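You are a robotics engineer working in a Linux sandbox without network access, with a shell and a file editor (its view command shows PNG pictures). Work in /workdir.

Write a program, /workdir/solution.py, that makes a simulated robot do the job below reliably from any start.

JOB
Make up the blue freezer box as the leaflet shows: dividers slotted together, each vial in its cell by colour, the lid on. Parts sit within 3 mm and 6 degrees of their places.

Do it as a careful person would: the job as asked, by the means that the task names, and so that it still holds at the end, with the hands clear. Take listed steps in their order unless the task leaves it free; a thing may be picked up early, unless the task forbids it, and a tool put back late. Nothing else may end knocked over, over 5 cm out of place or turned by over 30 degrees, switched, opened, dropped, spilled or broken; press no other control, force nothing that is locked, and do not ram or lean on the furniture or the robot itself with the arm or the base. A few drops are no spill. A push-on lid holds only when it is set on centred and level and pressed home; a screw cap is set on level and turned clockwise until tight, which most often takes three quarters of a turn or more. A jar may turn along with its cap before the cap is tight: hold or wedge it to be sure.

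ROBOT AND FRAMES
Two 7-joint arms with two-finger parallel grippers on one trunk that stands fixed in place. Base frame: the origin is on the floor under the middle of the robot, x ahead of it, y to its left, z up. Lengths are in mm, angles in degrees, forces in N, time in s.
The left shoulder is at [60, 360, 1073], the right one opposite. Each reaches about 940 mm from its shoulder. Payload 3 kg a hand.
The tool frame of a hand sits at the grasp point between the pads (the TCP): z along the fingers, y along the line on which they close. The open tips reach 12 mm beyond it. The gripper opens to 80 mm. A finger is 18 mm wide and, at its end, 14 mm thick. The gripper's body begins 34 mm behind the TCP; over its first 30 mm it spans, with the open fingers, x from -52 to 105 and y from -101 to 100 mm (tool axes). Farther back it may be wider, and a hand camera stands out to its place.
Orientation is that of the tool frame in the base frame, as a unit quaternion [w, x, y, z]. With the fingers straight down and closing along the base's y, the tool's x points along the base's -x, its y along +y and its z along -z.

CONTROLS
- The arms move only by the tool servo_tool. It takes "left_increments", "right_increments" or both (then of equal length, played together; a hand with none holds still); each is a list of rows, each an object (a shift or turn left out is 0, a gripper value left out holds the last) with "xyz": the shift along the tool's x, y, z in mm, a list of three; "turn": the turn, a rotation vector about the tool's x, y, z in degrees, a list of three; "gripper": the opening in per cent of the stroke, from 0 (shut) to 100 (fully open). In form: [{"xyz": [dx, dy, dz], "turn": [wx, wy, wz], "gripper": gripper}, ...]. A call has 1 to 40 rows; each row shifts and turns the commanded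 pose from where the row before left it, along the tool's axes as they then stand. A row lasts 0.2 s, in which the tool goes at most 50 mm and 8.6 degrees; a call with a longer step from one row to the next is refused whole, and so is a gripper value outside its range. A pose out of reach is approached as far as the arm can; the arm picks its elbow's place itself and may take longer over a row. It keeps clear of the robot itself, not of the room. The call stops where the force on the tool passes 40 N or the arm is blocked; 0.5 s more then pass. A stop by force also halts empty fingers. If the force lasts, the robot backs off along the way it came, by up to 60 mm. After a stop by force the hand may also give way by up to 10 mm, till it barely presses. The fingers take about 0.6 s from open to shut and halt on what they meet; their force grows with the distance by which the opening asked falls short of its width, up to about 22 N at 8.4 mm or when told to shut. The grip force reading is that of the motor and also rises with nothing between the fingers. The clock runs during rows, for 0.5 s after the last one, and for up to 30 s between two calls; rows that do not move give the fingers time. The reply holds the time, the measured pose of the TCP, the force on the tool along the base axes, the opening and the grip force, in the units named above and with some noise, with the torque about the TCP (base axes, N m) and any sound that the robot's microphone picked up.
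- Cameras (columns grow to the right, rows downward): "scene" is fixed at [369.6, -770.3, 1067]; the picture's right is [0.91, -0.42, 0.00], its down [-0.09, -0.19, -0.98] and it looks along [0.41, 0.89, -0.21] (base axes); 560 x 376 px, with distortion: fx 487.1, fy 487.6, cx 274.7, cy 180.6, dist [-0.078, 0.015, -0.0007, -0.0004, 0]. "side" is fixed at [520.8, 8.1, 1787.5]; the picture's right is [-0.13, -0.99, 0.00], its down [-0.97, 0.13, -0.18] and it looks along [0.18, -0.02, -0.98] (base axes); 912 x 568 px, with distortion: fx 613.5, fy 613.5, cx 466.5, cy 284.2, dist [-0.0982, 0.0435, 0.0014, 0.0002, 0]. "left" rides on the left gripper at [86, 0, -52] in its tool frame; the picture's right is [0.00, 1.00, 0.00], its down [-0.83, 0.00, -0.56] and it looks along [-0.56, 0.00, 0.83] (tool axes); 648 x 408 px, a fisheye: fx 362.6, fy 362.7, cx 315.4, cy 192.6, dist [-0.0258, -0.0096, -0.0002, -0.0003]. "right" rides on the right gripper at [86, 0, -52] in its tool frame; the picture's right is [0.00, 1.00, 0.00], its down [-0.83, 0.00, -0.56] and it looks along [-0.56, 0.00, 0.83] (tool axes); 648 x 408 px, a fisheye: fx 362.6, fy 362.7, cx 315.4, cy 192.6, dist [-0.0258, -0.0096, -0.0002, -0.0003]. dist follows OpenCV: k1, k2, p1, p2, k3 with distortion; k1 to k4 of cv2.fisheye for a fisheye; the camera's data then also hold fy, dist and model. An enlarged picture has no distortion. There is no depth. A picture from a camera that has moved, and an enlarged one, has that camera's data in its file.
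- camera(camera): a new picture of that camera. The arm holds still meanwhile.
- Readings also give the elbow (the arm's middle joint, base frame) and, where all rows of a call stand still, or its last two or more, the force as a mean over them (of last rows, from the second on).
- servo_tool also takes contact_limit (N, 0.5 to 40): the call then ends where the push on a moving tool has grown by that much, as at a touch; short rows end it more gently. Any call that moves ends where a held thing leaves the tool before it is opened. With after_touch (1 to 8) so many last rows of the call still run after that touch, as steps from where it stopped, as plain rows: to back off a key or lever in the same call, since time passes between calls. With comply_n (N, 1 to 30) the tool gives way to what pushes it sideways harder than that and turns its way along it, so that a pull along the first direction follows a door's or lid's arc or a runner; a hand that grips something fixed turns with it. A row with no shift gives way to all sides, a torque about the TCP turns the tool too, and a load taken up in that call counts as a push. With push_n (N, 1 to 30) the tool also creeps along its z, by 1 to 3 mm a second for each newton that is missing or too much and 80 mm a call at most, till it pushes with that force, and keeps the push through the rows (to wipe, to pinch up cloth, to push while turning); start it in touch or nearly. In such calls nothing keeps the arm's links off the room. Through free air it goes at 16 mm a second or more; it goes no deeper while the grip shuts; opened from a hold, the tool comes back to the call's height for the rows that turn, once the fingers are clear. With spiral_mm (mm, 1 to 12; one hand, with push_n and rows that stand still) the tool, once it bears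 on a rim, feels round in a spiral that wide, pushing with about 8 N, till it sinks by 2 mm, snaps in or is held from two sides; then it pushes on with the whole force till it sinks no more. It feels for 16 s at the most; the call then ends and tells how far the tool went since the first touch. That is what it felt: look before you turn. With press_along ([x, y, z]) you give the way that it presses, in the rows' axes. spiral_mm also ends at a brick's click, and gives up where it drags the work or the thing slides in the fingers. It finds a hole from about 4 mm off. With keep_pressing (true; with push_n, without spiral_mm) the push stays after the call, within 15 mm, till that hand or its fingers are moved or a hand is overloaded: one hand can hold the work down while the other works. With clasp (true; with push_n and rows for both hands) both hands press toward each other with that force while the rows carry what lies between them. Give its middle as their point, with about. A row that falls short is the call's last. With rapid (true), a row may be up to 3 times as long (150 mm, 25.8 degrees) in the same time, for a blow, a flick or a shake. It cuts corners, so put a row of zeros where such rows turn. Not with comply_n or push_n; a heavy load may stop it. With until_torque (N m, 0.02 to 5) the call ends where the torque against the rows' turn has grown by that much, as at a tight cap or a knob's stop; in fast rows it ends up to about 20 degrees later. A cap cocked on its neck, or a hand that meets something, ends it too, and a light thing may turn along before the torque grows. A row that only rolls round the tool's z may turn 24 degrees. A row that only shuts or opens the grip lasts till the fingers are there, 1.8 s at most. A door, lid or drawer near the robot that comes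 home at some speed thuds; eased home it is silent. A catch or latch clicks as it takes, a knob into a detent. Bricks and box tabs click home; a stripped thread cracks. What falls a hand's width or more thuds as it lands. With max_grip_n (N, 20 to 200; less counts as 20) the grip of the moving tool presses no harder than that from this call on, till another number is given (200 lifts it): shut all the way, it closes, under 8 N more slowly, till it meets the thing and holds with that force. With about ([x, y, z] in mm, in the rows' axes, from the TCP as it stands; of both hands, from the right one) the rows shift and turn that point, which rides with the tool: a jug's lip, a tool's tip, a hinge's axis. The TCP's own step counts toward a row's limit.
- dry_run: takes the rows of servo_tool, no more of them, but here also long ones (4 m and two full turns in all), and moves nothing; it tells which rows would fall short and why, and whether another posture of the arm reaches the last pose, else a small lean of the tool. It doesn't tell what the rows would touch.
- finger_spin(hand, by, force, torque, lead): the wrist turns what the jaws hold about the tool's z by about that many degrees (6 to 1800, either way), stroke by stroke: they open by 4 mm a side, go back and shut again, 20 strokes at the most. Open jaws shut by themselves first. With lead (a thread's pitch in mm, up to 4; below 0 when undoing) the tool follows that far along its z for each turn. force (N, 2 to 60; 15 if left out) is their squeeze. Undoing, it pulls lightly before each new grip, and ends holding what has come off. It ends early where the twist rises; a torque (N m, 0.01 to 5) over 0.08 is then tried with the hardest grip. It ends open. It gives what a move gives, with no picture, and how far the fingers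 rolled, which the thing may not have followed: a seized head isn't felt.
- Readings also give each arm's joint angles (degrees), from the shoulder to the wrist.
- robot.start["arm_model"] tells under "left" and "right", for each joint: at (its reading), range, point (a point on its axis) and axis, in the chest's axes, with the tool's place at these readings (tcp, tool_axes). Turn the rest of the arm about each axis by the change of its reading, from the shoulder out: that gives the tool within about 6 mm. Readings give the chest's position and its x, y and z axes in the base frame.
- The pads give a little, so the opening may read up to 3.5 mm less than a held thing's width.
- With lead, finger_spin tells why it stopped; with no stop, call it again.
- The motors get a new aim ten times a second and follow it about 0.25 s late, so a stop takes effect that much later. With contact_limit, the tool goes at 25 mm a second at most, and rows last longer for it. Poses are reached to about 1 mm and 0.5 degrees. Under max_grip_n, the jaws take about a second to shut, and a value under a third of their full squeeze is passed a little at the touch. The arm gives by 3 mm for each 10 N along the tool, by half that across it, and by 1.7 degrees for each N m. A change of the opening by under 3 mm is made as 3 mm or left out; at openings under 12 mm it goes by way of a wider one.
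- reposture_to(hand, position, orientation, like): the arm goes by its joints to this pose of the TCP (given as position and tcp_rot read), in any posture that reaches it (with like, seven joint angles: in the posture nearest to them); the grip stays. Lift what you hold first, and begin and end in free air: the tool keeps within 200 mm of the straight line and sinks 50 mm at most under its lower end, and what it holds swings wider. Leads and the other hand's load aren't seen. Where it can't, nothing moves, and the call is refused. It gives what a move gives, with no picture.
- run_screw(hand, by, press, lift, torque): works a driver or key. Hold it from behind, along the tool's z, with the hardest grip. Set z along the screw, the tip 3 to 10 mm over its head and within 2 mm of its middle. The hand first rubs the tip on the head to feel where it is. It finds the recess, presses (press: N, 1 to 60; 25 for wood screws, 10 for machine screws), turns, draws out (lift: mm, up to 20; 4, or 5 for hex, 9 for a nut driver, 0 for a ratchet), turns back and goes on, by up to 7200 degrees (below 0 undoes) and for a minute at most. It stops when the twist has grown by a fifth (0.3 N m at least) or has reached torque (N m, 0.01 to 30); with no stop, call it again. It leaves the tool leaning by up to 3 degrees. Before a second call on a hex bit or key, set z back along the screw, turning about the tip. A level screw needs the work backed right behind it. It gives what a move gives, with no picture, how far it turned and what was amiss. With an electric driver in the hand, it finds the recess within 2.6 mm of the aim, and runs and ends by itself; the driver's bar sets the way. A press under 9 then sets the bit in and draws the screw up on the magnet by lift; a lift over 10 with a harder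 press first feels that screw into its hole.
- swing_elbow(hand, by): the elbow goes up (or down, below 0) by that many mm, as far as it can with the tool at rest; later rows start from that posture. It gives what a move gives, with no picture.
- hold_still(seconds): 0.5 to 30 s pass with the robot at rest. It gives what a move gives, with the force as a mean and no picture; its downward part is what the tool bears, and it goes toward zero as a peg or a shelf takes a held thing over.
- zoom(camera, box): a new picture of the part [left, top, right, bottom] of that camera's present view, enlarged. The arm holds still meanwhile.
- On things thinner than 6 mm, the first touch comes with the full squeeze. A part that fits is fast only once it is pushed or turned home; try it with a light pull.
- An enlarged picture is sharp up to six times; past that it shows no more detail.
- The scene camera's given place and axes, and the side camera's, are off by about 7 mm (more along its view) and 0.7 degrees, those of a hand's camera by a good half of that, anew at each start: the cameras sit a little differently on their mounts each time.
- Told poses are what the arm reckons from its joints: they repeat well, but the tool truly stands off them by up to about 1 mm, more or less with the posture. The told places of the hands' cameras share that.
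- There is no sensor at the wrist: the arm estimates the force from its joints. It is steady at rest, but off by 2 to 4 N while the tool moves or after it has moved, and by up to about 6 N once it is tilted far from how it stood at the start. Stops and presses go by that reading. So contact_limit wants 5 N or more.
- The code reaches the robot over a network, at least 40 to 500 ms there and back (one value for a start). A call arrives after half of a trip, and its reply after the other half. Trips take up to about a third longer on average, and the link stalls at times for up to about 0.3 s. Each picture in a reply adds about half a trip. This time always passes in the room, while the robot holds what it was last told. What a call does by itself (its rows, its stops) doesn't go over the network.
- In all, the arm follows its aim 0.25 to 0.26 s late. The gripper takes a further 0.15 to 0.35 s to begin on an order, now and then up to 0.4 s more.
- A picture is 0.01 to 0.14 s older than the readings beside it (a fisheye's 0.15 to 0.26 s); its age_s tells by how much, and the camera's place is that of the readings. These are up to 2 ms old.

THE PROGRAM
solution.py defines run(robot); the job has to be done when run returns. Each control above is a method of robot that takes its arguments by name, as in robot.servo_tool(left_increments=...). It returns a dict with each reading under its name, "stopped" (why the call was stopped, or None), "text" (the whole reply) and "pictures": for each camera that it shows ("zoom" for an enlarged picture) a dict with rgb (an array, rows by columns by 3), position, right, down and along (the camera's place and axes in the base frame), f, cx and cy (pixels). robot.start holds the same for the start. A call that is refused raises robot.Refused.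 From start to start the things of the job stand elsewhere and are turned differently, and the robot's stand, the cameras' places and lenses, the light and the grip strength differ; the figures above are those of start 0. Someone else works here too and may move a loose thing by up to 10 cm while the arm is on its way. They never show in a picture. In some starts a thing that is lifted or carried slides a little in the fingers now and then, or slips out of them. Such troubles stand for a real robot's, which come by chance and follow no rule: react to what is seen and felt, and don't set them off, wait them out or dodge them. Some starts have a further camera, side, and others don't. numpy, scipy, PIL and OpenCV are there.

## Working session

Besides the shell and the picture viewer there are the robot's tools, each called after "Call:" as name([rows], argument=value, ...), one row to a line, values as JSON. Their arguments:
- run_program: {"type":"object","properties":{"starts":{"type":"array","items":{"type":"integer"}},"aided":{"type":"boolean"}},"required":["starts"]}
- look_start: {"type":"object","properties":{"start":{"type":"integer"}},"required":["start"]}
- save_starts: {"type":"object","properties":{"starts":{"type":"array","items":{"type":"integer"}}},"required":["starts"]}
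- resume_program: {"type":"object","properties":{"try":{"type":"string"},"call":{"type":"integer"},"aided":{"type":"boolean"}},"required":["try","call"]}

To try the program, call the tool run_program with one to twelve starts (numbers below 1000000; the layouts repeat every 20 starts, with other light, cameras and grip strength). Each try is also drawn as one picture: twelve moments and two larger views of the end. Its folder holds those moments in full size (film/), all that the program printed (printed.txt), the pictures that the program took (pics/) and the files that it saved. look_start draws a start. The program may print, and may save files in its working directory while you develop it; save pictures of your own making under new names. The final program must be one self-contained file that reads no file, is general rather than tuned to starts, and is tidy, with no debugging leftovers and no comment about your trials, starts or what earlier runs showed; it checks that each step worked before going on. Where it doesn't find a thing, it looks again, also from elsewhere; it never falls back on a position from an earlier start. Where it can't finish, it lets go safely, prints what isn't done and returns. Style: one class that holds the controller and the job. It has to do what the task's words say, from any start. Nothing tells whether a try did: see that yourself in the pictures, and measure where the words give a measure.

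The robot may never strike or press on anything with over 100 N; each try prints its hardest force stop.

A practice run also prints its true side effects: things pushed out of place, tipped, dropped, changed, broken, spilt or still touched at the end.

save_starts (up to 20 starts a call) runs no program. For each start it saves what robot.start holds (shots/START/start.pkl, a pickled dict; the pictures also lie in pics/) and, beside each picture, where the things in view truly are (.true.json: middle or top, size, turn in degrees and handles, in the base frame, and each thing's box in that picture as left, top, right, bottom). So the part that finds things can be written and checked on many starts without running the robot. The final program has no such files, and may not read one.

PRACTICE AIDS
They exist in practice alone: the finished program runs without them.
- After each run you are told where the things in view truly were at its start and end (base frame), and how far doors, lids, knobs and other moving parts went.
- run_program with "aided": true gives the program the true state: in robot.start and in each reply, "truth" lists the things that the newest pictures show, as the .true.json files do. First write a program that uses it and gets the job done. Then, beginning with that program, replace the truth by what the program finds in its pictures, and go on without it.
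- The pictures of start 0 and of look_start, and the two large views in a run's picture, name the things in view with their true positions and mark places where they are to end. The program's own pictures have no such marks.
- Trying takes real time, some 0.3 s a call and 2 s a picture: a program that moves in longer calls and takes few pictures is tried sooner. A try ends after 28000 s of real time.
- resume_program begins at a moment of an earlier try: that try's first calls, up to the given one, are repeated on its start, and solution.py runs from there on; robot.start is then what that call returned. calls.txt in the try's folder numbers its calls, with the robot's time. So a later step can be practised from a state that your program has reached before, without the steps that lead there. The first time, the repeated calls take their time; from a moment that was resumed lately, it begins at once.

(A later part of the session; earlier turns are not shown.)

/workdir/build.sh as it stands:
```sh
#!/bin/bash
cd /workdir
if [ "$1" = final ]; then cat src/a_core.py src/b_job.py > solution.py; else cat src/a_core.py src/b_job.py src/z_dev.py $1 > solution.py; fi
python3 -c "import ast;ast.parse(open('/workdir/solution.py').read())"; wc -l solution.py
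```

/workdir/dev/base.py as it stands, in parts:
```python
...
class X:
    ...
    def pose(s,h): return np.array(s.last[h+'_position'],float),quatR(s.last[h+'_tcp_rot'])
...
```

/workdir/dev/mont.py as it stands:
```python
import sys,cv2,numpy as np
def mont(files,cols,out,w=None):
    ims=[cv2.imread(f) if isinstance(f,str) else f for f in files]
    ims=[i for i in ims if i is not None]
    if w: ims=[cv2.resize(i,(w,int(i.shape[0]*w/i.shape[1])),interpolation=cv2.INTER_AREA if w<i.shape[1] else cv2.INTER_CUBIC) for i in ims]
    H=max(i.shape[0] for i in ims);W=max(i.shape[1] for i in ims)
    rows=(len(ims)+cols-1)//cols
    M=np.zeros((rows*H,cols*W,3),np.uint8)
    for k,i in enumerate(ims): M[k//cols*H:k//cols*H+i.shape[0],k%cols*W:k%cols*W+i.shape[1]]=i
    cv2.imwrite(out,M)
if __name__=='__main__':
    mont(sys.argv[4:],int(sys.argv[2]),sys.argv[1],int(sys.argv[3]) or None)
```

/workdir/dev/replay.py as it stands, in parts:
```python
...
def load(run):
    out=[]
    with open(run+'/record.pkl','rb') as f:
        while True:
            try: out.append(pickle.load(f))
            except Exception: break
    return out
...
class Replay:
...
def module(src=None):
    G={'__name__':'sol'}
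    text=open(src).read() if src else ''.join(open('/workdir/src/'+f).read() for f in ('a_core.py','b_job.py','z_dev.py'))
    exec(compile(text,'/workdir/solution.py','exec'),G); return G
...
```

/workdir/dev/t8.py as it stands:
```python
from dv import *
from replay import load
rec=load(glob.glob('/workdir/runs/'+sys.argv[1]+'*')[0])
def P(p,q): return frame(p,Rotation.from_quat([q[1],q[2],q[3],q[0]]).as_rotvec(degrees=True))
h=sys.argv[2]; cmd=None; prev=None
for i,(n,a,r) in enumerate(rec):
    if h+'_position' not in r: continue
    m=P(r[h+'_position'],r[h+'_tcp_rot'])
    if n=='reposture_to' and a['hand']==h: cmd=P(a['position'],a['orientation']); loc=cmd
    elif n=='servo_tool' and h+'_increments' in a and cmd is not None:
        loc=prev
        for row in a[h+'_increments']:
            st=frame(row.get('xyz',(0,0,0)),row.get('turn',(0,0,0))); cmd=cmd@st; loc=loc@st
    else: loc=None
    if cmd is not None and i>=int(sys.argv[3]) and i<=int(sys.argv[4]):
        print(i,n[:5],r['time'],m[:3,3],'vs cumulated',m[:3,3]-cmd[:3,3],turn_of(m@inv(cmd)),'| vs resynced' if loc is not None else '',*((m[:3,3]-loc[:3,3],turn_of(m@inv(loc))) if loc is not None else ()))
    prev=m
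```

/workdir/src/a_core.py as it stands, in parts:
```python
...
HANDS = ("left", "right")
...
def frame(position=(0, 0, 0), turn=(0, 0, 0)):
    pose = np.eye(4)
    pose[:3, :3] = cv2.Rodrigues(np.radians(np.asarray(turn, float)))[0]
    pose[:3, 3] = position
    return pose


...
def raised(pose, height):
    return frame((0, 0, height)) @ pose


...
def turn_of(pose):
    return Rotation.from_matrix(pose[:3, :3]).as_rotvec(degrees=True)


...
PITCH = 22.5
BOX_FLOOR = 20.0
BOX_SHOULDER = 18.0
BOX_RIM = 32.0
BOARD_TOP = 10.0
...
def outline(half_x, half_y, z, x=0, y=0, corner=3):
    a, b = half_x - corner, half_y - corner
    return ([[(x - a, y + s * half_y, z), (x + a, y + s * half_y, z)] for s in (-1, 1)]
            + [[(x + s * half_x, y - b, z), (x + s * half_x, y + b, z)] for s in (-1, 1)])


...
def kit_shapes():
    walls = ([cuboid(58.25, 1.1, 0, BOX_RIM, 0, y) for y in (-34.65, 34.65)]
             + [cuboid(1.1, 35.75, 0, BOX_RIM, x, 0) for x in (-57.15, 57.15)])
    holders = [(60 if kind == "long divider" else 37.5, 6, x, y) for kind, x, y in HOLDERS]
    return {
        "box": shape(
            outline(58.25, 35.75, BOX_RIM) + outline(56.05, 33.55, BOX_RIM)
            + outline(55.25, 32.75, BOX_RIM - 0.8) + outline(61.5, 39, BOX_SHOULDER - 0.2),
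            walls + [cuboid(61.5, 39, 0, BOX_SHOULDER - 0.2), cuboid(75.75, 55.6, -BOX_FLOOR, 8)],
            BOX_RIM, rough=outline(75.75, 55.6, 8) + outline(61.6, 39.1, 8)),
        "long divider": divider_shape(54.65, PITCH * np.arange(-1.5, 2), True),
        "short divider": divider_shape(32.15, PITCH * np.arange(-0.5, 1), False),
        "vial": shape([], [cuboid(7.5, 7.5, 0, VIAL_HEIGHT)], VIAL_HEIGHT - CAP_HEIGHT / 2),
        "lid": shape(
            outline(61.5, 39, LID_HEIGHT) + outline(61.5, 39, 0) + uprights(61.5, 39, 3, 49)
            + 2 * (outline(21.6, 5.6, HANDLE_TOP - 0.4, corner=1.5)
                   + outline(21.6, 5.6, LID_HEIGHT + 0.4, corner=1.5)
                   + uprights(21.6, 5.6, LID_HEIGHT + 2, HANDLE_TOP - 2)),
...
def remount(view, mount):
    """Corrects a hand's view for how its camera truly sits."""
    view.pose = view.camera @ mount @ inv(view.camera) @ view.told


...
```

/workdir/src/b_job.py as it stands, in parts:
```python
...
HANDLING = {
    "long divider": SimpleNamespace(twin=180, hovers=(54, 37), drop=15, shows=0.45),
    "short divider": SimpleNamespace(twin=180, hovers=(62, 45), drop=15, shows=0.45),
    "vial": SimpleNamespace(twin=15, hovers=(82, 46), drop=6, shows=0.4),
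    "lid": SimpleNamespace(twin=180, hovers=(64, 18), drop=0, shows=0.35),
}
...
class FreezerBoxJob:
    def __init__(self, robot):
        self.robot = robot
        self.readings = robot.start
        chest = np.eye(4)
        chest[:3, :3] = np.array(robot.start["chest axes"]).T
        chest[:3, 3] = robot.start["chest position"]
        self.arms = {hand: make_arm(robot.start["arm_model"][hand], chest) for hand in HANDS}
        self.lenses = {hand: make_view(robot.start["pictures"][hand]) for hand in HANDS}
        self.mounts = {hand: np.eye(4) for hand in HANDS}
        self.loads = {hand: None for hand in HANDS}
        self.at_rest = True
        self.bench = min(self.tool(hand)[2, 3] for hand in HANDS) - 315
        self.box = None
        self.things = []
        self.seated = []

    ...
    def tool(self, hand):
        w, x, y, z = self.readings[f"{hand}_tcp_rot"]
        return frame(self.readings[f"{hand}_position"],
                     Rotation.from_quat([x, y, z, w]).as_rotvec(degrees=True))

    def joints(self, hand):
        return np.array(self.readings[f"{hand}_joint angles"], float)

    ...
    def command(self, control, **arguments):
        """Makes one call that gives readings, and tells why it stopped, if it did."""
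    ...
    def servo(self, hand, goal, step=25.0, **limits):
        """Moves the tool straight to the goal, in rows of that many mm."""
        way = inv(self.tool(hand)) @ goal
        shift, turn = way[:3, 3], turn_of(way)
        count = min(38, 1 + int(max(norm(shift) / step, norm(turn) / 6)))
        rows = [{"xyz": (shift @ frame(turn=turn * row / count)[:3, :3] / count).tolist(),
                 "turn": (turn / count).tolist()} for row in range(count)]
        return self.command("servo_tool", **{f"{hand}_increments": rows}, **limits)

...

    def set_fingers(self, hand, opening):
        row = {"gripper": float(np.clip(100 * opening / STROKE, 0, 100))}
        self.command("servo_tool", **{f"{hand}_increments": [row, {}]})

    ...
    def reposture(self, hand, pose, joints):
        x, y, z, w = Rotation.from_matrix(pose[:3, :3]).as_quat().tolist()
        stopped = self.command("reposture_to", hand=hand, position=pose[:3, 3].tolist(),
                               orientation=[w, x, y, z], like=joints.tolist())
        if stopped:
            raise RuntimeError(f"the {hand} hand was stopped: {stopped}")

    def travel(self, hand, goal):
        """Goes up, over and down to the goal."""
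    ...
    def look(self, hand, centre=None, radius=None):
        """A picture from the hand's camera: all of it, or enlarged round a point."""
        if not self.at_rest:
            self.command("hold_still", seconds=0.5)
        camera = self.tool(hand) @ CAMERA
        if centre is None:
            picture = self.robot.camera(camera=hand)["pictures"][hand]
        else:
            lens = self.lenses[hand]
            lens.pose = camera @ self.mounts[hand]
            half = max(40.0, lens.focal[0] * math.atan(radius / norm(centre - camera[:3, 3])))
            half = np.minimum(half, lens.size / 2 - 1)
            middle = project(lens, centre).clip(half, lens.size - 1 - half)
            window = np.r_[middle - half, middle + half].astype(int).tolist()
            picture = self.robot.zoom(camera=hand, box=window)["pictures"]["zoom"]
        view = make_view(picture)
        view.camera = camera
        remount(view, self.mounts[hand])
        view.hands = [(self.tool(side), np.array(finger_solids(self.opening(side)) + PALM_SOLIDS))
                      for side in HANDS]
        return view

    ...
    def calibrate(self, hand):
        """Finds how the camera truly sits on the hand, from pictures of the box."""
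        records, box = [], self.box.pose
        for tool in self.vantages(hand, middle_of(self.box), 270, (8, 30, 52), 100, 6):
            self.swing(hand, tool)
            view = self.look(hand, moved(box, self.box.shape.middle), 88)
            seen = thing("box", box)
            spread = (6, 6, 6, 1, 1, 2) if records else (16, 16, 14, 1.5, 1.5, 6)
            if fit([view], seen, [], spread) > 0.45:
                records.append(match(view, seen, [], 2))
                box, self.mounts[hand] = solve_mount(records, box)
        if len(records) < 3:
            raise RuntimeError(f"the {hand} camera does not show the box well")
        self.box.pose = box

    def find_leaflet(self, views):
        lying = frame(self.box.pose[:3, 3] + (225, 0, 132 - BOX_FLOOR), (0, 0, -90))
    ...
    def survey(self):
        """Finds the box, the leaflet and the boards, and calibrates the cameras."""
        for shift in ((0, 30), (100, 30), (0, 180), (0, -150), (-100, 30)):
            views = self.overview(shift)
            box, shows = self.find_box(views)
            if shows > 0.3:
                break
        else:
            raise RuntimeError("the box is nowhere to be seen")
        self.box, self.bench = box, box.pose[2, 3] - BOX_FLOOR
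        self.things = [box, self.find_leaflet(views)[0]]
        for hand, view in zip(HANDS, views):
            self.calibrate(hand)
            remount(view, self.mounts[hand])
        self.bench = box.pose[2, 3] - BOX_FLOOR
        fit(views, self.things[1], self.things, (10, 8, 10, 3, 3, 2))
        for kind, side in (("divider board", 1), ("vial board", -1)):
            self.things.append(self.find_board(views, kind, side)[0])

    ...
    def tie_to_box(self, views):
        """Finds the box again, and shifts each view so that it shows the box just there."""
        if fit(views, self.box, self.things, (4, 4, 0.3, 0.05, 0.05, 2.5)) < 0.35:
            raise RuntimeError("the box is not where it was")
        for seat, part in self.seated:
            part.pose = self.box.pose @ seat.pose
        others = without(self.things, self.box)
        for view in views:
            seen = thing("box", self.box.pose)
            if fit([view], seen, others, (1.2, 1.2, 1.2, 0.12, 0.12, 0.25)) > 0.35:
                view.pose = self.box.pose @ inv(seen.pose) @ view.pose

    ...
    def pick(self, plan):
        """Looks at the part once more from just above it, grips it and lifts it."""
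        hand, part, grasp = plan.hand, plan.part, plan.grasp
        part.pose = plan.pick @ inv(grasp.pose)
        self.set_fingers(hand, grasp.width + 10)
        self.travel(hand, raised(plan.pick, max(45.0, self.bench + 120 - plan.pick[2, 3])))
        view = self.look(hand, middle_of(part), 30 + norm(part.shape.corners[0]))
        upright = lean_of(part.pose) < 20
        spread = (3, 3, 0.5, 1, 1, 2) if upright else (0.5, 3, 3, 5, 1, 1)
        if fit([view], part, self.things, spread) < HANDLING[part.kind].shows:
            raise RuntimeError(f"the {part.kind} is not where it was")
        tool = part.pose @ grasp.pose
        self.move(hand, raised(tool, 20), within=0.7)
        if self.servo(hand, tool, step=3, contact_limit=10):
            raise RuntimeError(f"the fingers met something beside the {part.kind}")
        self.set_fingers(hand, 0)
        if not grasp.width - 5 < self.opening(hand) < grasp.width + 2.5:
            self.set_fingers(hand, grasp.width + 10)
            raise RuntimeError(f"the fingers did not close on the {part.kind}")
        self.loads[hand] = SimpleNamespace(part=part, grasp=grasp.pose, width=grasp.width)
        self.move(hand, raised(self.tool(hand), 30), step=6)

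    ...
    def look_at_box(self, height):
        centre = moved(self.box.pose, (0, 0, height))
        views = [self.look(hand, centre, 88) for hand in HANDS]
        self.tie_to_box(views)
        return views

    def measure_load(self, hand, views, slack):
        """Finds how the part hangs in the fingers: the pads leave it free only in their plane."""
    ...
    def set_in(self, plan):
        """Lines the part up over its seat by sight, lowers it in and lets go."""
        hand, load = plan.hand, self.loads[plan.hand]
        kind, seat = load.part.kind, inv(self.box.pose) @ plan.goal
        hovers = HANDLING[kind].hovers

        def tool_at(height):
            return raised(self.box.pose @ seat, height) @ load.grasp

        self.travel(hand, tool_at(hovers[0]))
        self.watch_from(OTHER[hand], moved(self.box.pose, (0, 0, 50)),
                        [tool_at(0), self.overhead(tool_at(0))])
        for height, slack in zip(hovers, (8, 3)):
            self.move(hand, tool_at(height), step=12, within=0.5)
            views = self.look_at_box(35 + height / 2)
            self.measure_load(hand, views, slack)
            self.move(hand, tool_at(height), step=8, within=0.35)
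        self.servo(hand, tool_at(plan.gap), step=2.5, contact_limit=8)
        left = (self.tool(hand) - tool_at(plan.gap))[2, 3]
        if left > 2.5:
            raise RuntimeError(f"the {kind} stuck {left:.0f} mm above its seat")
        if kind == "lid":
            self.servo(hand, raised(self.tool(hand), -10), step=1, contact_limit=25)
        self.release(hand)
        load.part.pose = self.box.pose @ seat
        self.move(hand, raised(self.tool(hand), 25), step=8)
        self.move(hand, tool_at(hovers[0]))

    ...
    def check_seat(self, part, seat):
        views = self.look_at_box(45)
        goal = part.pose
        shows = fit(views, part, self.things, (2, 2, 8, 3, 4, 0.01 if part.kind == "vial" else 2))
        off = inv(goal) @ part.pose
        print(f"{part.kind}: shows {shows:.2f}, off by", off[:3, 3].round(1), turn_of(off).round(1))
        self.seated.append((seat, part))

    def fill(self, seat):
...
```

```bash
cd /workdir; python3 - <<'E'
p='src/a_core.py'; s=open(p).read()
s=s.replace("BOX_FLOOR = 20.0","BOX_FLOOR = 22.0").replace("BOX_SHOULDER = 18.0","BOX_SHOULDER = 16.0").replace("BOX_RIM = 32.0","BOX_RIM = 30.0")
s=s.replace("-BOX_FLOOR, 8)","-BOX_FLOOR, 6)").replace("outline(75.75, 55.6, 8) + outline(61.6, 39.1, 8)","outline(75.75, 55.6, 6) + outline(62, 39.5, 6)")
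open(p,'w').write(s)
p='src/b_job.py'; s=open(p).read()
s=s.replace("hovers=(54, 37), drop=15","hovers=(52, 35), drop=18").replace("hovers=(62, 45), drop=15","hovers=(62, 45), drop=18").replace("hovers=(64, 18)","hovers=(66, 19)")
s=s.replace('''        self.loads = {''','''        self.offsets = {hand: np.zeros(3) for hand in HANDS}
        self.aims = {hand: self.tool(hand) for hand in HANDS}
        self.loads = {''')
s=s.replace('''return frame(self.readings[f"{hand}_position"],''','''return frame(self.readings[f"{hand}_position"] + self.offsets[hand],''')
s=s.replace('''        way = inv(self.tool(hand)) @ goal
''','''        way = inv(self.aims[hand]) @ goal
''')
a=s.index('''        return self.command("servo_tool", **{f"{hand}_increments": rows}, **limits)'''); b=s.index('    def set_fingers(')
s=s[:a]+'''        stopped = self.command("servo_tool", **{f"{hand}_increments": rows}, **limits)
        self.aims[hand] = goal if not stopped and self.miss(hand, goal) < 4 else self.tool(hand)
        return stopped

    def miss(self, hand, goal):
        return norm(self.tool(hand)[:3, 3] - goal[:3, 3])

    def move(self, hand, goal, step=25.0):
        """Moves the tool straight to the goal through free air."""
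        for _ in range(2):
            stopped = self.servo(hand, goal, step)
            if stopped:
                raise RuntimeError(f"the {hand} hand was stopped: {stopped}")
            if self.miss(hand, goal) < 4:
                return
        raise RuntimeError(f"the {hand} hand fell short")

'''+s[b:]
s=s.replace('''position=pose[:3, 3].tolist(),
                               orientation=[w, x, y, z], like=joints.tolist())
''','''orientation=[w, x, y, z],
                               position=(pose[:3, 3] - self.offsets[hand]).tolist(),
                               like=joints.tolist())
        self.aims[hand] = self.tool(hand) if stopped else pose
''')
s=s.replace('''        view.camera = camera
''','''        view.camera, view.told = camera, frame(self.offsets[hand]) @ view.told
''')
s=s.replace('''        self.box.pose = box

''','''        return box

''')
s=s.replace('''        for hand, view in zip(HANDS, views):
            self.calibrate(hand)
            remount(view, self.mounts[hand])
        self.bench''','''        seen = []
        for hand in HANDS:
            box.pose = self.calibrate(hand)
            seen.append(box.pose[:3, 3].copy())
        box.pose[:3, 3] = np.mean(seen, 0)
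        for hand, view, place in zip(HANDS, views, seen):
            self.offsets[hand] = box.pose[:3, 3] - place
            self.aims[hand] = frame(self.offsets[hand]) @ self.aims[hand]
            remount(view, self.mounts[hand])
            view.pose[:3, 3] += self.offsets[hand]
        self.bench''')
s=s.replace("raised(tool, 20), within=0.7)","raised(tool, 20))")
s=s.replace('''            self.move(hand, tool_at(height), step=12, within=0.5)
            views = self.look_at_box(35 + height / 2)
            self.measure_load(hand, views, slack)
            self.move(hand, tool_at(height), step=8, within=0.35)
''','''            self.move(hand, tool_at(height), step=12)
            for _ in range(3):
                self.measure_load(hand, self.look_at_box(35 + height / 2), slack)
                off = inv(raised(self.box.pose @ seat, height)) @ load.part.pose
                if norm(off[:3, 3]) < 3 and norm(turn_of(off)) < 2.5:
                    break
                self.move(hand, tool_at(height), step=8)
        self.move(hand, tool_at(hovers[-1] - 2), step=8)
''')
s=s.replace('''        self.travel(hand, tool_at(hovers[0]))
        self.watch''','''        self.travel(hand, tool_at(hovers[0]))
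        self.watch''')
s=s.replace('''        for _ in range(2):
            stopped = self.servo(hand, goal, step)
''','''        for _ in range(2 * (norm(goal - self.aims[hand]) > 0.01)):
            stopped = self.servo(hand, goal, step)
''').replace('''            if self.miss(hand, goal) < 4:
                return
        raise RuntimeError(f"the {hand} hand fell short")
''','''            if self.miss(hand, goal) < 4:
                break
        if self.miss(hand, goal) >= 4:
            raise RuntimeError(f"the {hand} hand fell short")
''')
s=s.replace('''        self.seated.append((seat, part))
''','''        part.pose = self.box.pose @ seat.pose
        self.seated.append((seat, part))
''')
open(p,'w').write(s)
E
./build.sh
```

```text
1360 solution.py
```

Call:
run_program(starts=[1], aided=true)

```text
start 1: the program ran to its end; ended at 167 s after 118 calls; force stops 0; side effects: cb long1 is still touched; picture: runs/010_start1/film.png
truly, at the start (base frame, mm): long divider middle [616.0, 288.0, 770.0], turned -85.0 degrees; long divider middle [654.0, 291.0, 770.0], turned -85.0 degrees; short divider middle [530.0, 325.0, 770.0], turned -85.0 degrees; short divider middle [538.0, 236.0, 770.0], turned -85.0 degrees; short divider middle [570.0, 329.0, 770.0], turned -85.0 degrees; short divider middle [578.0, 239.0, 770.0], turned -85.0 degrees; red vial middle [546.0, -88.0, 781.0], turned -95.0 degrees; yellow vial middle [543.0, -128.0, 781.0], turned -95.0 degrees; purple vial middle [539.0, -167.0, 781.0], turned -95.0 degrees; green vial middle [535.0, -207.0, 781.0], turned -95.0 degrees; purple vial middle [582.0, -111.0, 781.0], turned -95.0 degrees; red vial middle [579.0, -151.0, 781.0], turned -95.0 degrees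; yellow vial middle [494.0, -188.0, 771.0], turned 150.0 degrees; box lid middle [658.0, -158.0, 783.0], turned -95.0 degrees; vial board middle [607.0, -154.0, 755.0], turned -95.0 degrees; divider board middle [584.0, 285.0, 751.0], turned -85.0 degrees
truly, at the end (base frame, mm): long divider middle [630.0, 50.0, 782.0], turned -90.0 degrees; long divider middle [608.0, 51.0, 810.0], turned -90.0 degrees; short divider middle [530.0, 325.0, 770.0], turned -85.0 degrees; short divider middle [538.0, 236.0, 770.0], turned -85.0 degrees; short divider middle [570.0, 329.0, 770.0], turned -85.0 degrees; short divider middle [578.0, 239.0, 770.0], turned -85.0 degrees; red vial middle [546.0, -88.0, 781.0], turned -95.0 degrees; yellow vial middle [543.0, -128.0, 781.0], turned -95.0 degrees; purple vial middle [539.0, -167.0, 781.0], turned -95.0 degrees; green vial middle [535.0, -207.0, 781.0], turned -95.0 degrees; purple vial middle [582.0, -111.0, 781.0], turned -95.0 degrees; red vial middle [579.0, -151.0, 781.0], turned -95.0 degrees; yellow vial middle [494.0, -188.0, 771.0], turned 150.0 degrees; box lid middle [658.0, -158.0, 783.0], turned -95.0 degrees; freezer box middle [619.0, 50.0, 775.0], turned -90.0 degrees; chill block middle [618.0, 50.0, 754.0], turned -90.0 degrees
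  0.1   0.01] [ 0.09 -0.01 -0.12]
   [103] t=147.3 servo left [654.0, 291.0, 810.5] w 12.6 F [0.6, 1.2, 0.7]  
   [104] t=149.4 servo left [654.3, 291.6, 789.9] w 12.6 F [-0.1, 1.2, 0.3] {'contact_limit': 10} 
   [105] t=150.9 servo left [654.1, 291.6, 789.8] w 1.8 F [-0.2, 1.2, 0.4]  
   [106] t=152.6 servo left [654.4, 292.0, 819.5] w 1.8 F [-0.3, 0.9, -1.2]  
   [107] t=154.2 servo left [654.4, 292.5, 939.4] w 1.8 F [0.2, 1.5, -0.5]  
   [108] t=156.5 repos left [607.3, 50.8, 940.0] w 1.8 F [-0.6, 0.9, -1.0]  
   [109] t=158.0 servo left [607.1, 50.8, 856.1] w 1.8 F [-0.1, 1.4, 0.3]  
   [112] fit tie_to_box  box n=2 q=0.66 at [619.13  49.44 763.19] yaw -90.2 lean 0.0 d [-0.08  0.35 -0.12] [-0.   0.  -0.1]
   [112] fit tie_to_box  box n=1 q=0.80 at [619.14  50.77 763.3 ] yaw -90.1 lean 0.0 d [-1.33  0.    0.11] [ 0.   -0.01  0.08]
   [112] fit tie_to_box  box n=1 q=0.76 at [619.49  49.85 762.7 ] yaw -90.3 lean 0.1 d [-0.4   0.37 -0.49] [-0.02  0.02 -0.12]
   [112] fit measure_load  long divider n=2 q=0.75 at [607.08  49.72 815.72] yaw -90.3 lean 1.5 d [ 0.27 -0.04  0.44] [-1.4  -0.05 -0.1 ]
   [113] t=162.2 servo left [606.7, 50.3, 837.1] w 1.8 F [0.0, 0.9, 1.2]  
   [116] fit tie_to_box  box n=2 q=0.64 at [619.04  49.69 763.16] yaw -90.2 lean 0.0 d [-0.25 -0.09 -0.03] [-0.01  0.   -0.01]
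   [116] fit tie_to_box  box n=1 q=0.80 at [618.96  50.53 763.45] yaw -90.1 lean 0.0 d [-0.84 -0.09  0.3 ] [ 0.   -0.    0.07]
   [116] fit tie_to_box  box n=1 q=0.72 at [619.41  49.92 762.83] yaw -90.3 lean 0.1 d [-0.21  0.39 -0.33] [-0.03  0.03 -0.11]
   [116] fit measure_load  long divider n=2 q=0.77 at [606.5   49.4  799.14] yaw -90.0 lean 0.8 d [ 0.31 -0.9   1.03] [-0.72  0.1   0.24]
   [117] t=165.4 servo left [607.0, 51.2, 834.6] w 1.8 F [-0.4, 0.8, 0.4]  
   [118] t=167.1 servo left [607.0, 51.0, 829.9] w 1.8 F [-0.7, 0.9, 0.9] {'contact_limit': 8} stopped in row 5 (left hand): the force on the tool changed by as much as was asked; the commanded pose now lies on the row's line, as far along as the tool got
Traceback (most recent call last):
  File "solution.py", line 1357, in run
    job.run()
    ~~~~~~~^^
  File "solution.py", line 1291, in run
    self.fill(seat)
    ~~~~~~~~~^^^^^^
  File "solution.py", line 1283, in fill
    self.set_in(best)
    ~~~~~~~~~~~^^^^^^
  File "solution.py", line 1253, in set_in
    raise RuntimeError(f"the {kind} stuck {left:.0f} mm above its seat")
RuntimeError: the long divider stuck 15 mm above its seat
real time 202 cpu 10
```

```bash
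cd /workdir; COLS=4 python3 dev/replay.py 010 76 300 'measure' | grep -v tie_to; python3 dev/t8.py 010 left 108 120 2>/dev/null || (cd dev; python3 t8.py 010 left 108 120); python3 - <<'E'
import sys; sys.path.insert(0,'/workdir/dev')
from replay import load
r=load('/workdir/runs/010_start1'); print(r[-1][2]['text']); print(r[-1][1])
E
```

```text
   [76] t=111.8 servo left [614.8, 288.2, 819.7] w 1.8 F [0.1, 2.1, -0.8]  
   [77] t=113.3 servo left [614.7, 288.9, 939.4] w 1.8 F [-0.3, 1.6, -0.6]  
   [78] t=115.6 repos left [629.2, 51.5, 940.2] w 1.8 F [0.1, 1.9, -0.1]  
   [79] t=117.1 servo left [629.2, 51.1, 855.1] w 1.8 F [-0.1, 1.4, 0.0]  
   [80] t=118.2 servo right [547.4, -137.1, 1031.7] w 80.1 F [-0.3, -0.4, -0.8]  
   [81] t=121.1 repos right [507.0, -84.6, 982.2] w 80.1 F [-0.9, 0.3, -0.6]  
   [84] fit measure_load  long divider n=2 q=0.72 at [628.49  50.95 815.11] yaw -89.6 lean 0.9 d [ 0.49 -0.53  0.44] [-0.96  0.47  0.23]
   [85] t=125.3 servo left [628.8, 51.1, 836.9] w 1.8 F [0.4, 1.1, -0.2]  
   [88] fit measure_load  long divider n=2 q=0.66 at [629.49  50.25 797.86] yaw -89.8 lean 0.4 d [ 0.06  0.01 -0.04] [0.28 0.14 0.24]
   [89] t=128.6 servo left [628.6, 50.9, 835.7] w 1.8 F [0.3, 0.3, 0.7]  
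   [90] t=132.1 servo left [629.5, 50.6, 802.5] w 1.8 F [-0.7, 1.5, 0.8] {'contact_limit': 8} 
   [91] t=133.6 servo left [629.2, 50.6, 802.5] w 12.2 F [-2.3, 1.8, 0.2]  
   [92] t=135.1 servo left [629.8, 50.8, 826.4] w 12.6 F [-0.1, 0.3, -0.6]  
   [93] t=136.2 servo left [629.3, 50.7, 854.5] w 12.6 F [-0.3, 0.7, -0.4]  
   [96] fit check_seat  long divider n=2 q=0.75 at [631.12  50.36 763.33] yaw -90.0 lean 0.5 d [-0.71  1.43 -0.08] [0.45 0.13 0.18]
long divider: shows 0.75, off by [-0.8  1.7 -0.1] [0.4 0.1 0.2]
   [97] t=140.1 servo left [629.5, 50.6, 854.5] w 12.6 F [-0.4, 0.7, -0.4]  
   [98] t=141.4 servo left [629.3, 50.5, 940.3] w 12.6 F [0.8, 1.0, -0.2]  
   [99] t=143.0 repos left [654.0, 291.6, 940.3] w 12.6 F [0.2, 1.2, -0.6]  
   [100] t=144.7 servo left [653.9, 291.1, 859.8] w 12.6 F [0.1, 2.2, -0.6]  
   [102] fit pick  long divider n=1 q=0.81 at [654.76 290.69 750.71] yaw -85.1 lean 0.5 d [-0.05  0.1   0.01] [ 0.09 -0.01 -0.12]
   [103] t=147.3 servo left [654.0, 291.0, 810.5] w 12.6 F [0.6, 1.2, 0.7]  
   [104] t=149.4 servo left [654.3, 291.6, 789.9] w 12.6 F [-0.1, 1.2, 0.3] {'contact_limit': 10} 
   [105] t=150.9 servo left [654.1, 291.6, 789.8] w 1.8 F [-0.2, 1.2, 0.4]  
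   [106] t=152.6 servo left [654.4, 292.0, 819.5] w 1.8 F [-0.3, 0.9, -1.2]  
   [107] t=154.2 servo left [654.4, 292.5, 939.4] w 1.8 F [0.2, 1.5, -0.5]  
   [108] t=156.5 repos left [607.3, 50.8, 940.0] w 1.8 F [-0.6, 0.9, -1.0]  
   [109] t=158.0 servo left [607.1, 50.8, 856.1] w 1.8 F [-0.1, 1.4, 0.3]  
   [112] fit measure_load  long divider n=2 q=0.75 at [607.08  49.72 815.72] yaw -90.3 lean 1.5 d [ 0.27 -0.04  0.44] [-1.4  -0.05 -0.1 ]
   [113] t=162.2 servo left [606.7, 50.3, 837.1] w 1.8 F [0.0, 0.9, 1.2]  
   [116] fit measure_load  long divider n=2 q=0.77 at [606.5   49.4  799.14] yaw -90.0 lean 0.8 d [ 0.31 -0.9   1.03] [-0.72  0.1   0.24]
   [117] t=165.4 servo left [607.0, 51.2, 834.6] w 1.8 F [-0.4, 0.8, 0.4]  
   [118] t=167.1 servo left [607.0, 51.0, 829.9] w 1.8 F [-0.7, 0.9, 0.9] {'contact_limit': 8} stopped in row 5 (left hand): the force on the tool changed by as much as was asked; the commanded pose now lies on the row's line, as far along as the tool got
Traceback (most recent call last):
  File "/workdir/solution.py", line 1357, in run
    job.run()
    ~~~~~~~^^
  File "/workdir/solution.py", line 1291, in run
    self.fill(seat)
    ~~~~~~~~~^^^^^^
  File "/workdir/solution.py", line 1283, in fill
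    self.set_in(best)
    ~~~~~~~~~~~^^^^^^
  File "/workdir/solution.py", line 1253, in set_in
    raise RuntimeError(f"the {kind} stuck {left:.0f} mm above its seat")
RuntimeError: the long divider stuck 15 mm above its seat
real time 9 cpu 18

108 repos 156.5 [607.3  50.8 940. ] vs cumulated [ 0.6   0.86 -0.13] [-0.31 -0.03 -0.09] | vs resynced [ 0.6   0.86 -0.13] [-0.31 -0.03 -0.09]
109 servo 158.0 [607.1  50.8 856.1] vs cumulated [0.4  0.86 1.34] [-0.23 -0.11 -0.09] | vs resynced [-0.24  0.47  1.48] [ 0.08 -0.08  0.  ]
110 hold_ 159.2 [607.   50.8 854.7] vs cumulated [ 0.3   0.86 -0.06] [-0.31 -0.03 -0.09] 
113 servo 162.2 [606.7  50.3 837.1] vs cumulated [-0.15 -0.   -0.09] [-0.04  0.08 -0.09] | vs resynced [-0.46 -0.76 -0.03] [0.28 0.1  0.  ]
114 hold_ 163.4 [606.8  50.5 837.1] vs cumulated [-0.05  0.2  -0.09] [-0.04  0.08 -0.09] 
117 servo 165.4 [607.   51.2 834.6] vs cumulated [-0.56  0.33  0.47] [ 0.06 -0.18  0.15] | vs resynced [-0.5   0.14  0.55] [ 0.1  -0.26  0.24]
118 servo 167.1 [607.   51.  829.9] vs cumulated [-0.56  0.13 15.27] [ 0.06 -0.18  0.15] | vs resynced [-0.06 -0.22 14.8 ] [0. 0. 0.]
time: 167.1
left_position: [607.0, 51.0, 829.9]
left_tcp_rot: [0.014, 0.708, 0.706, 0.014]
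left_wrist_force: [-0.7, 0.9, 0.9]
left_torque: [-0.13, 0.05, -0.09]
left_grip_width: 1.8
left_gripper_force: 26.0
left_joint angles: [30.6, 32.6, -1.0, 111.1, -1.0, 34.3, -59.6]
left_elbow: [266.9, 238.9, 1295.0]
right_position: [507.0, -84.1, 981.8]
right_tcp_rot: [0.172, -0.415, 0.89, 0.081]
right_wrist_force: [-0.4, -0.5, -0.8]
right_torque: [0.19, -0.23, 0.04]
right_grip_width: 80.1
right_gripper_force: 0.0
right_joint angles: [26.1, -2.9, 6.2, 143.7, 21.1, 19.4, -36.4]
right_elbow: [114.9, -323.0, 1393.0]
left joints allow a turn about the tool's z of: [180.0, -100.0]
chest position: [0.1, 0.1, 1073.1]
chest axes: [[1.0, 0.0, 0.0], [0.0, 1.0, 0.0], [0.0, 0.0, 1.0]]
stopped in row 5 (left hand): the force on the tool changed by as much as was asked; the commanded pose now lies on the row's line, as far along as the tool got
{'left_increments': [{'xyz': [0.002418323871240524, -0.0887418068043786, 2.4358828570838114], 'turn': [3.472921924501929e-17, -6.051461702904279e-20, -4.0623113695772145e-18]}, {'xyz': [0.002418323871240524, -0.0887418068043786, 2.4358828570838114], 'turn': [3.472921924501929e-17, -6.051461702904279e-20, -4.0623113695772145e-18]}, {'xyz': [0.002418323871240524, -0.0887418068043786, 2.4358828570838114], 'turn': [3.472921924501929e-17, -6.051461702904279e-20, -4.0623113695772145e-18]}, {'xyz': [0.002418323871240524, -0.0887418068043786, 2.4358828570838114], 'turn': [3.472921924501929e-17, -6.051461702904279e-20, -4.0623113695772145e-18]}, {'xyz': [0.002418323871240524, -0.0887418068043786, 2.4358828570838114], 'turn': [3.472921924501929e-17, -6.051461702904279e-20, -4.0623113695772145e-18]}, {'xyz': [0.002418323871240524, -0.0887418068043786, 2.4358828570838114], 'turn': [3.472921924501929e-17, -6.051461702904279e-20, -4.0623113695772145e-18]}, {'xyz':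 [0.002418323871240524, -0.0887418068043786, 2.4358828570838114], 'turn': [3.472921924501929e-17, -6.051461702904279e-20, -4.0623113695772145e-18]}, {'xyz': [0.002418323871240524, -0.0887418068043786, 2.4358828570838114], 'turn': [3.472921924501929e-17, -6.051461702904279e-20, -4.0623113695772145e-18]}], 'contact_limit': 8}
```

View /tmp/m.png

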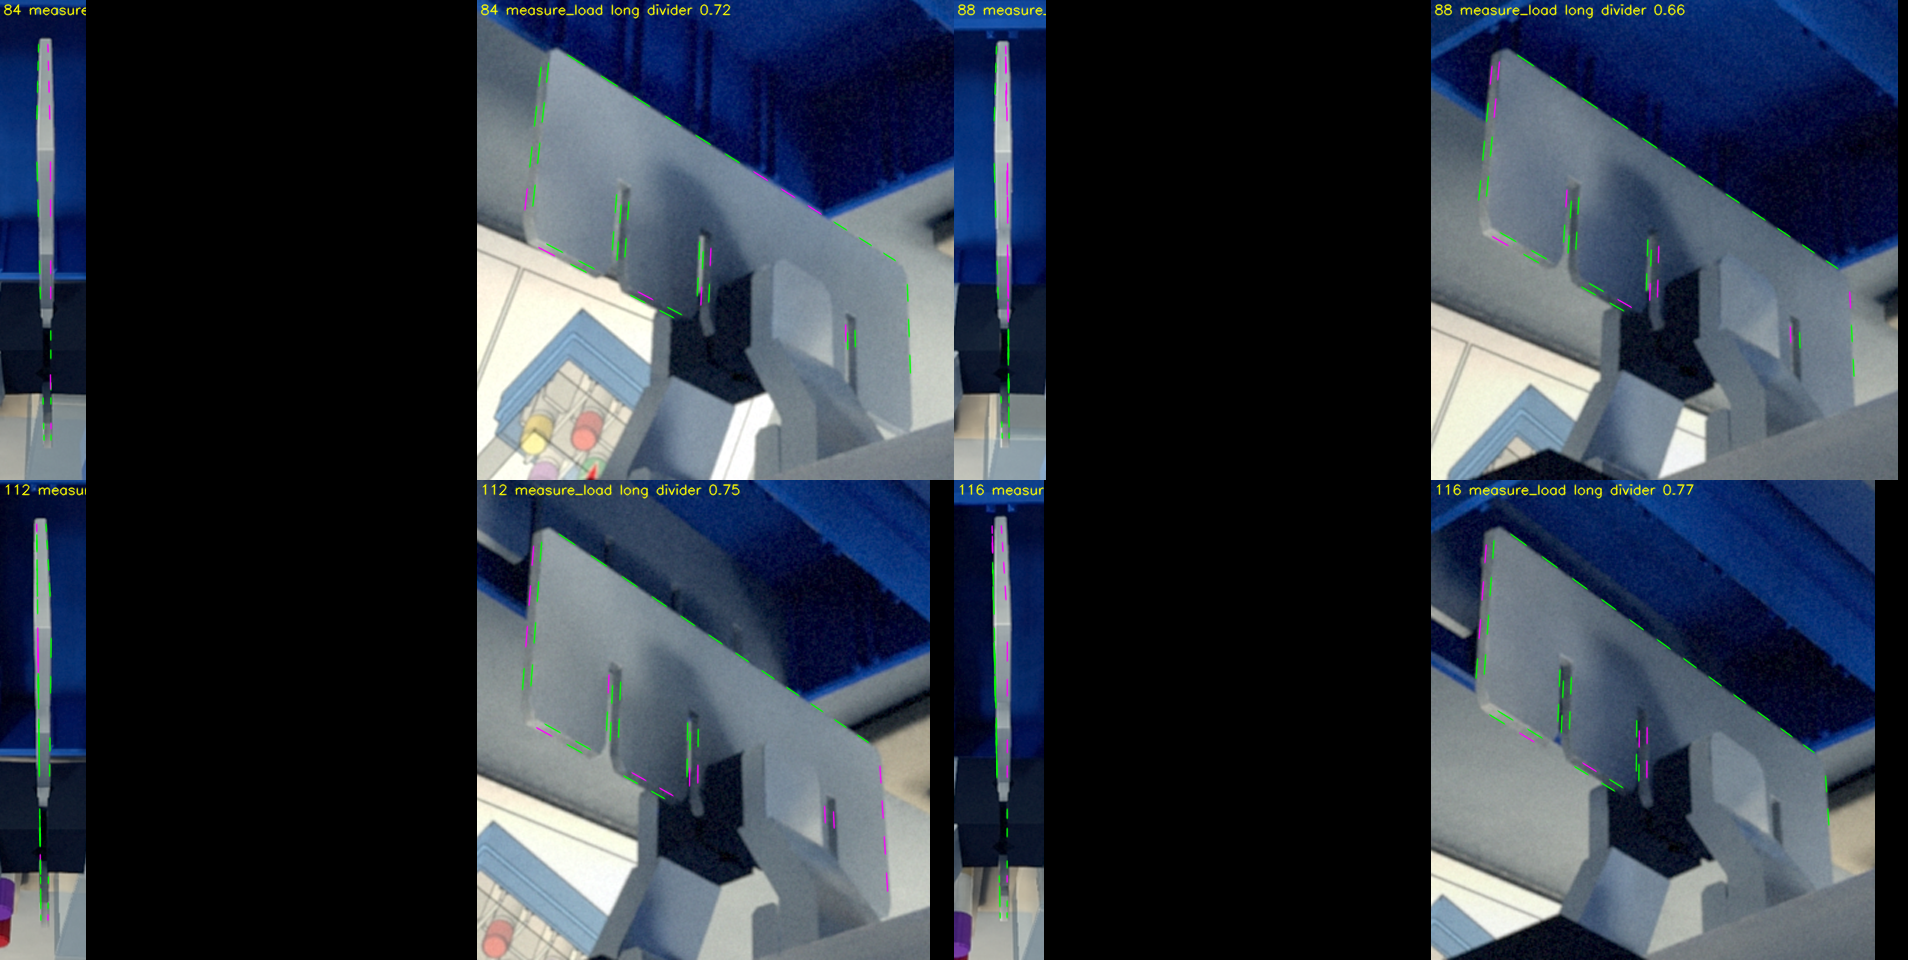

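```bash
cd /workdir/dev; cat > t9.py <<'E'
import sys,io,contextlib,copy,numpy as np,cv2,pickle
from replay import *
from mont import mont
D=[]
for run in ('009','010'):
    run=glob.glob('/workdir/runs/'+run+'*')[0]
    G=module(run+'/solution.py')
    def hook(views,item,things,q,caller):
        if 'divider' in item.kind and 'board' not in item.kind and caller in('pick','measure_load','check_seat'):
            D.append((caller,[copy.copy(v) for v in views],copy.copy(item),[copy.copy(t) for t in things if t is not item]))
    G['_LOG'].hook=hook
    try:
        with contextlib.redirect_stdout(io.StringIO()): G['run'](Replay(run))
    except Done: pass
pickle.dump(D,open('/tmp/D.pkl','wb')); print(len(D))
ims=[]
for n in ('006_start16/ld1','006_start16/ld2','004_start16/sd0'):
    r=pickle.load(open(f'../runs/{n}.pkl','rb')); im=list(r['pictures'].values())[0]['rgb'][...,::-1].copy(); ims.append(im)
ims+= [D[-1][1][0].rgb[...,::-1].copy(),D[-1][1][1].rgb[...,::-1].copy(),D[-4][1][1].rgb[...,::-1].copy()]
mont(ims,3,'/tmp/m.png')
E
python3 t9.py
```

```text
11
```

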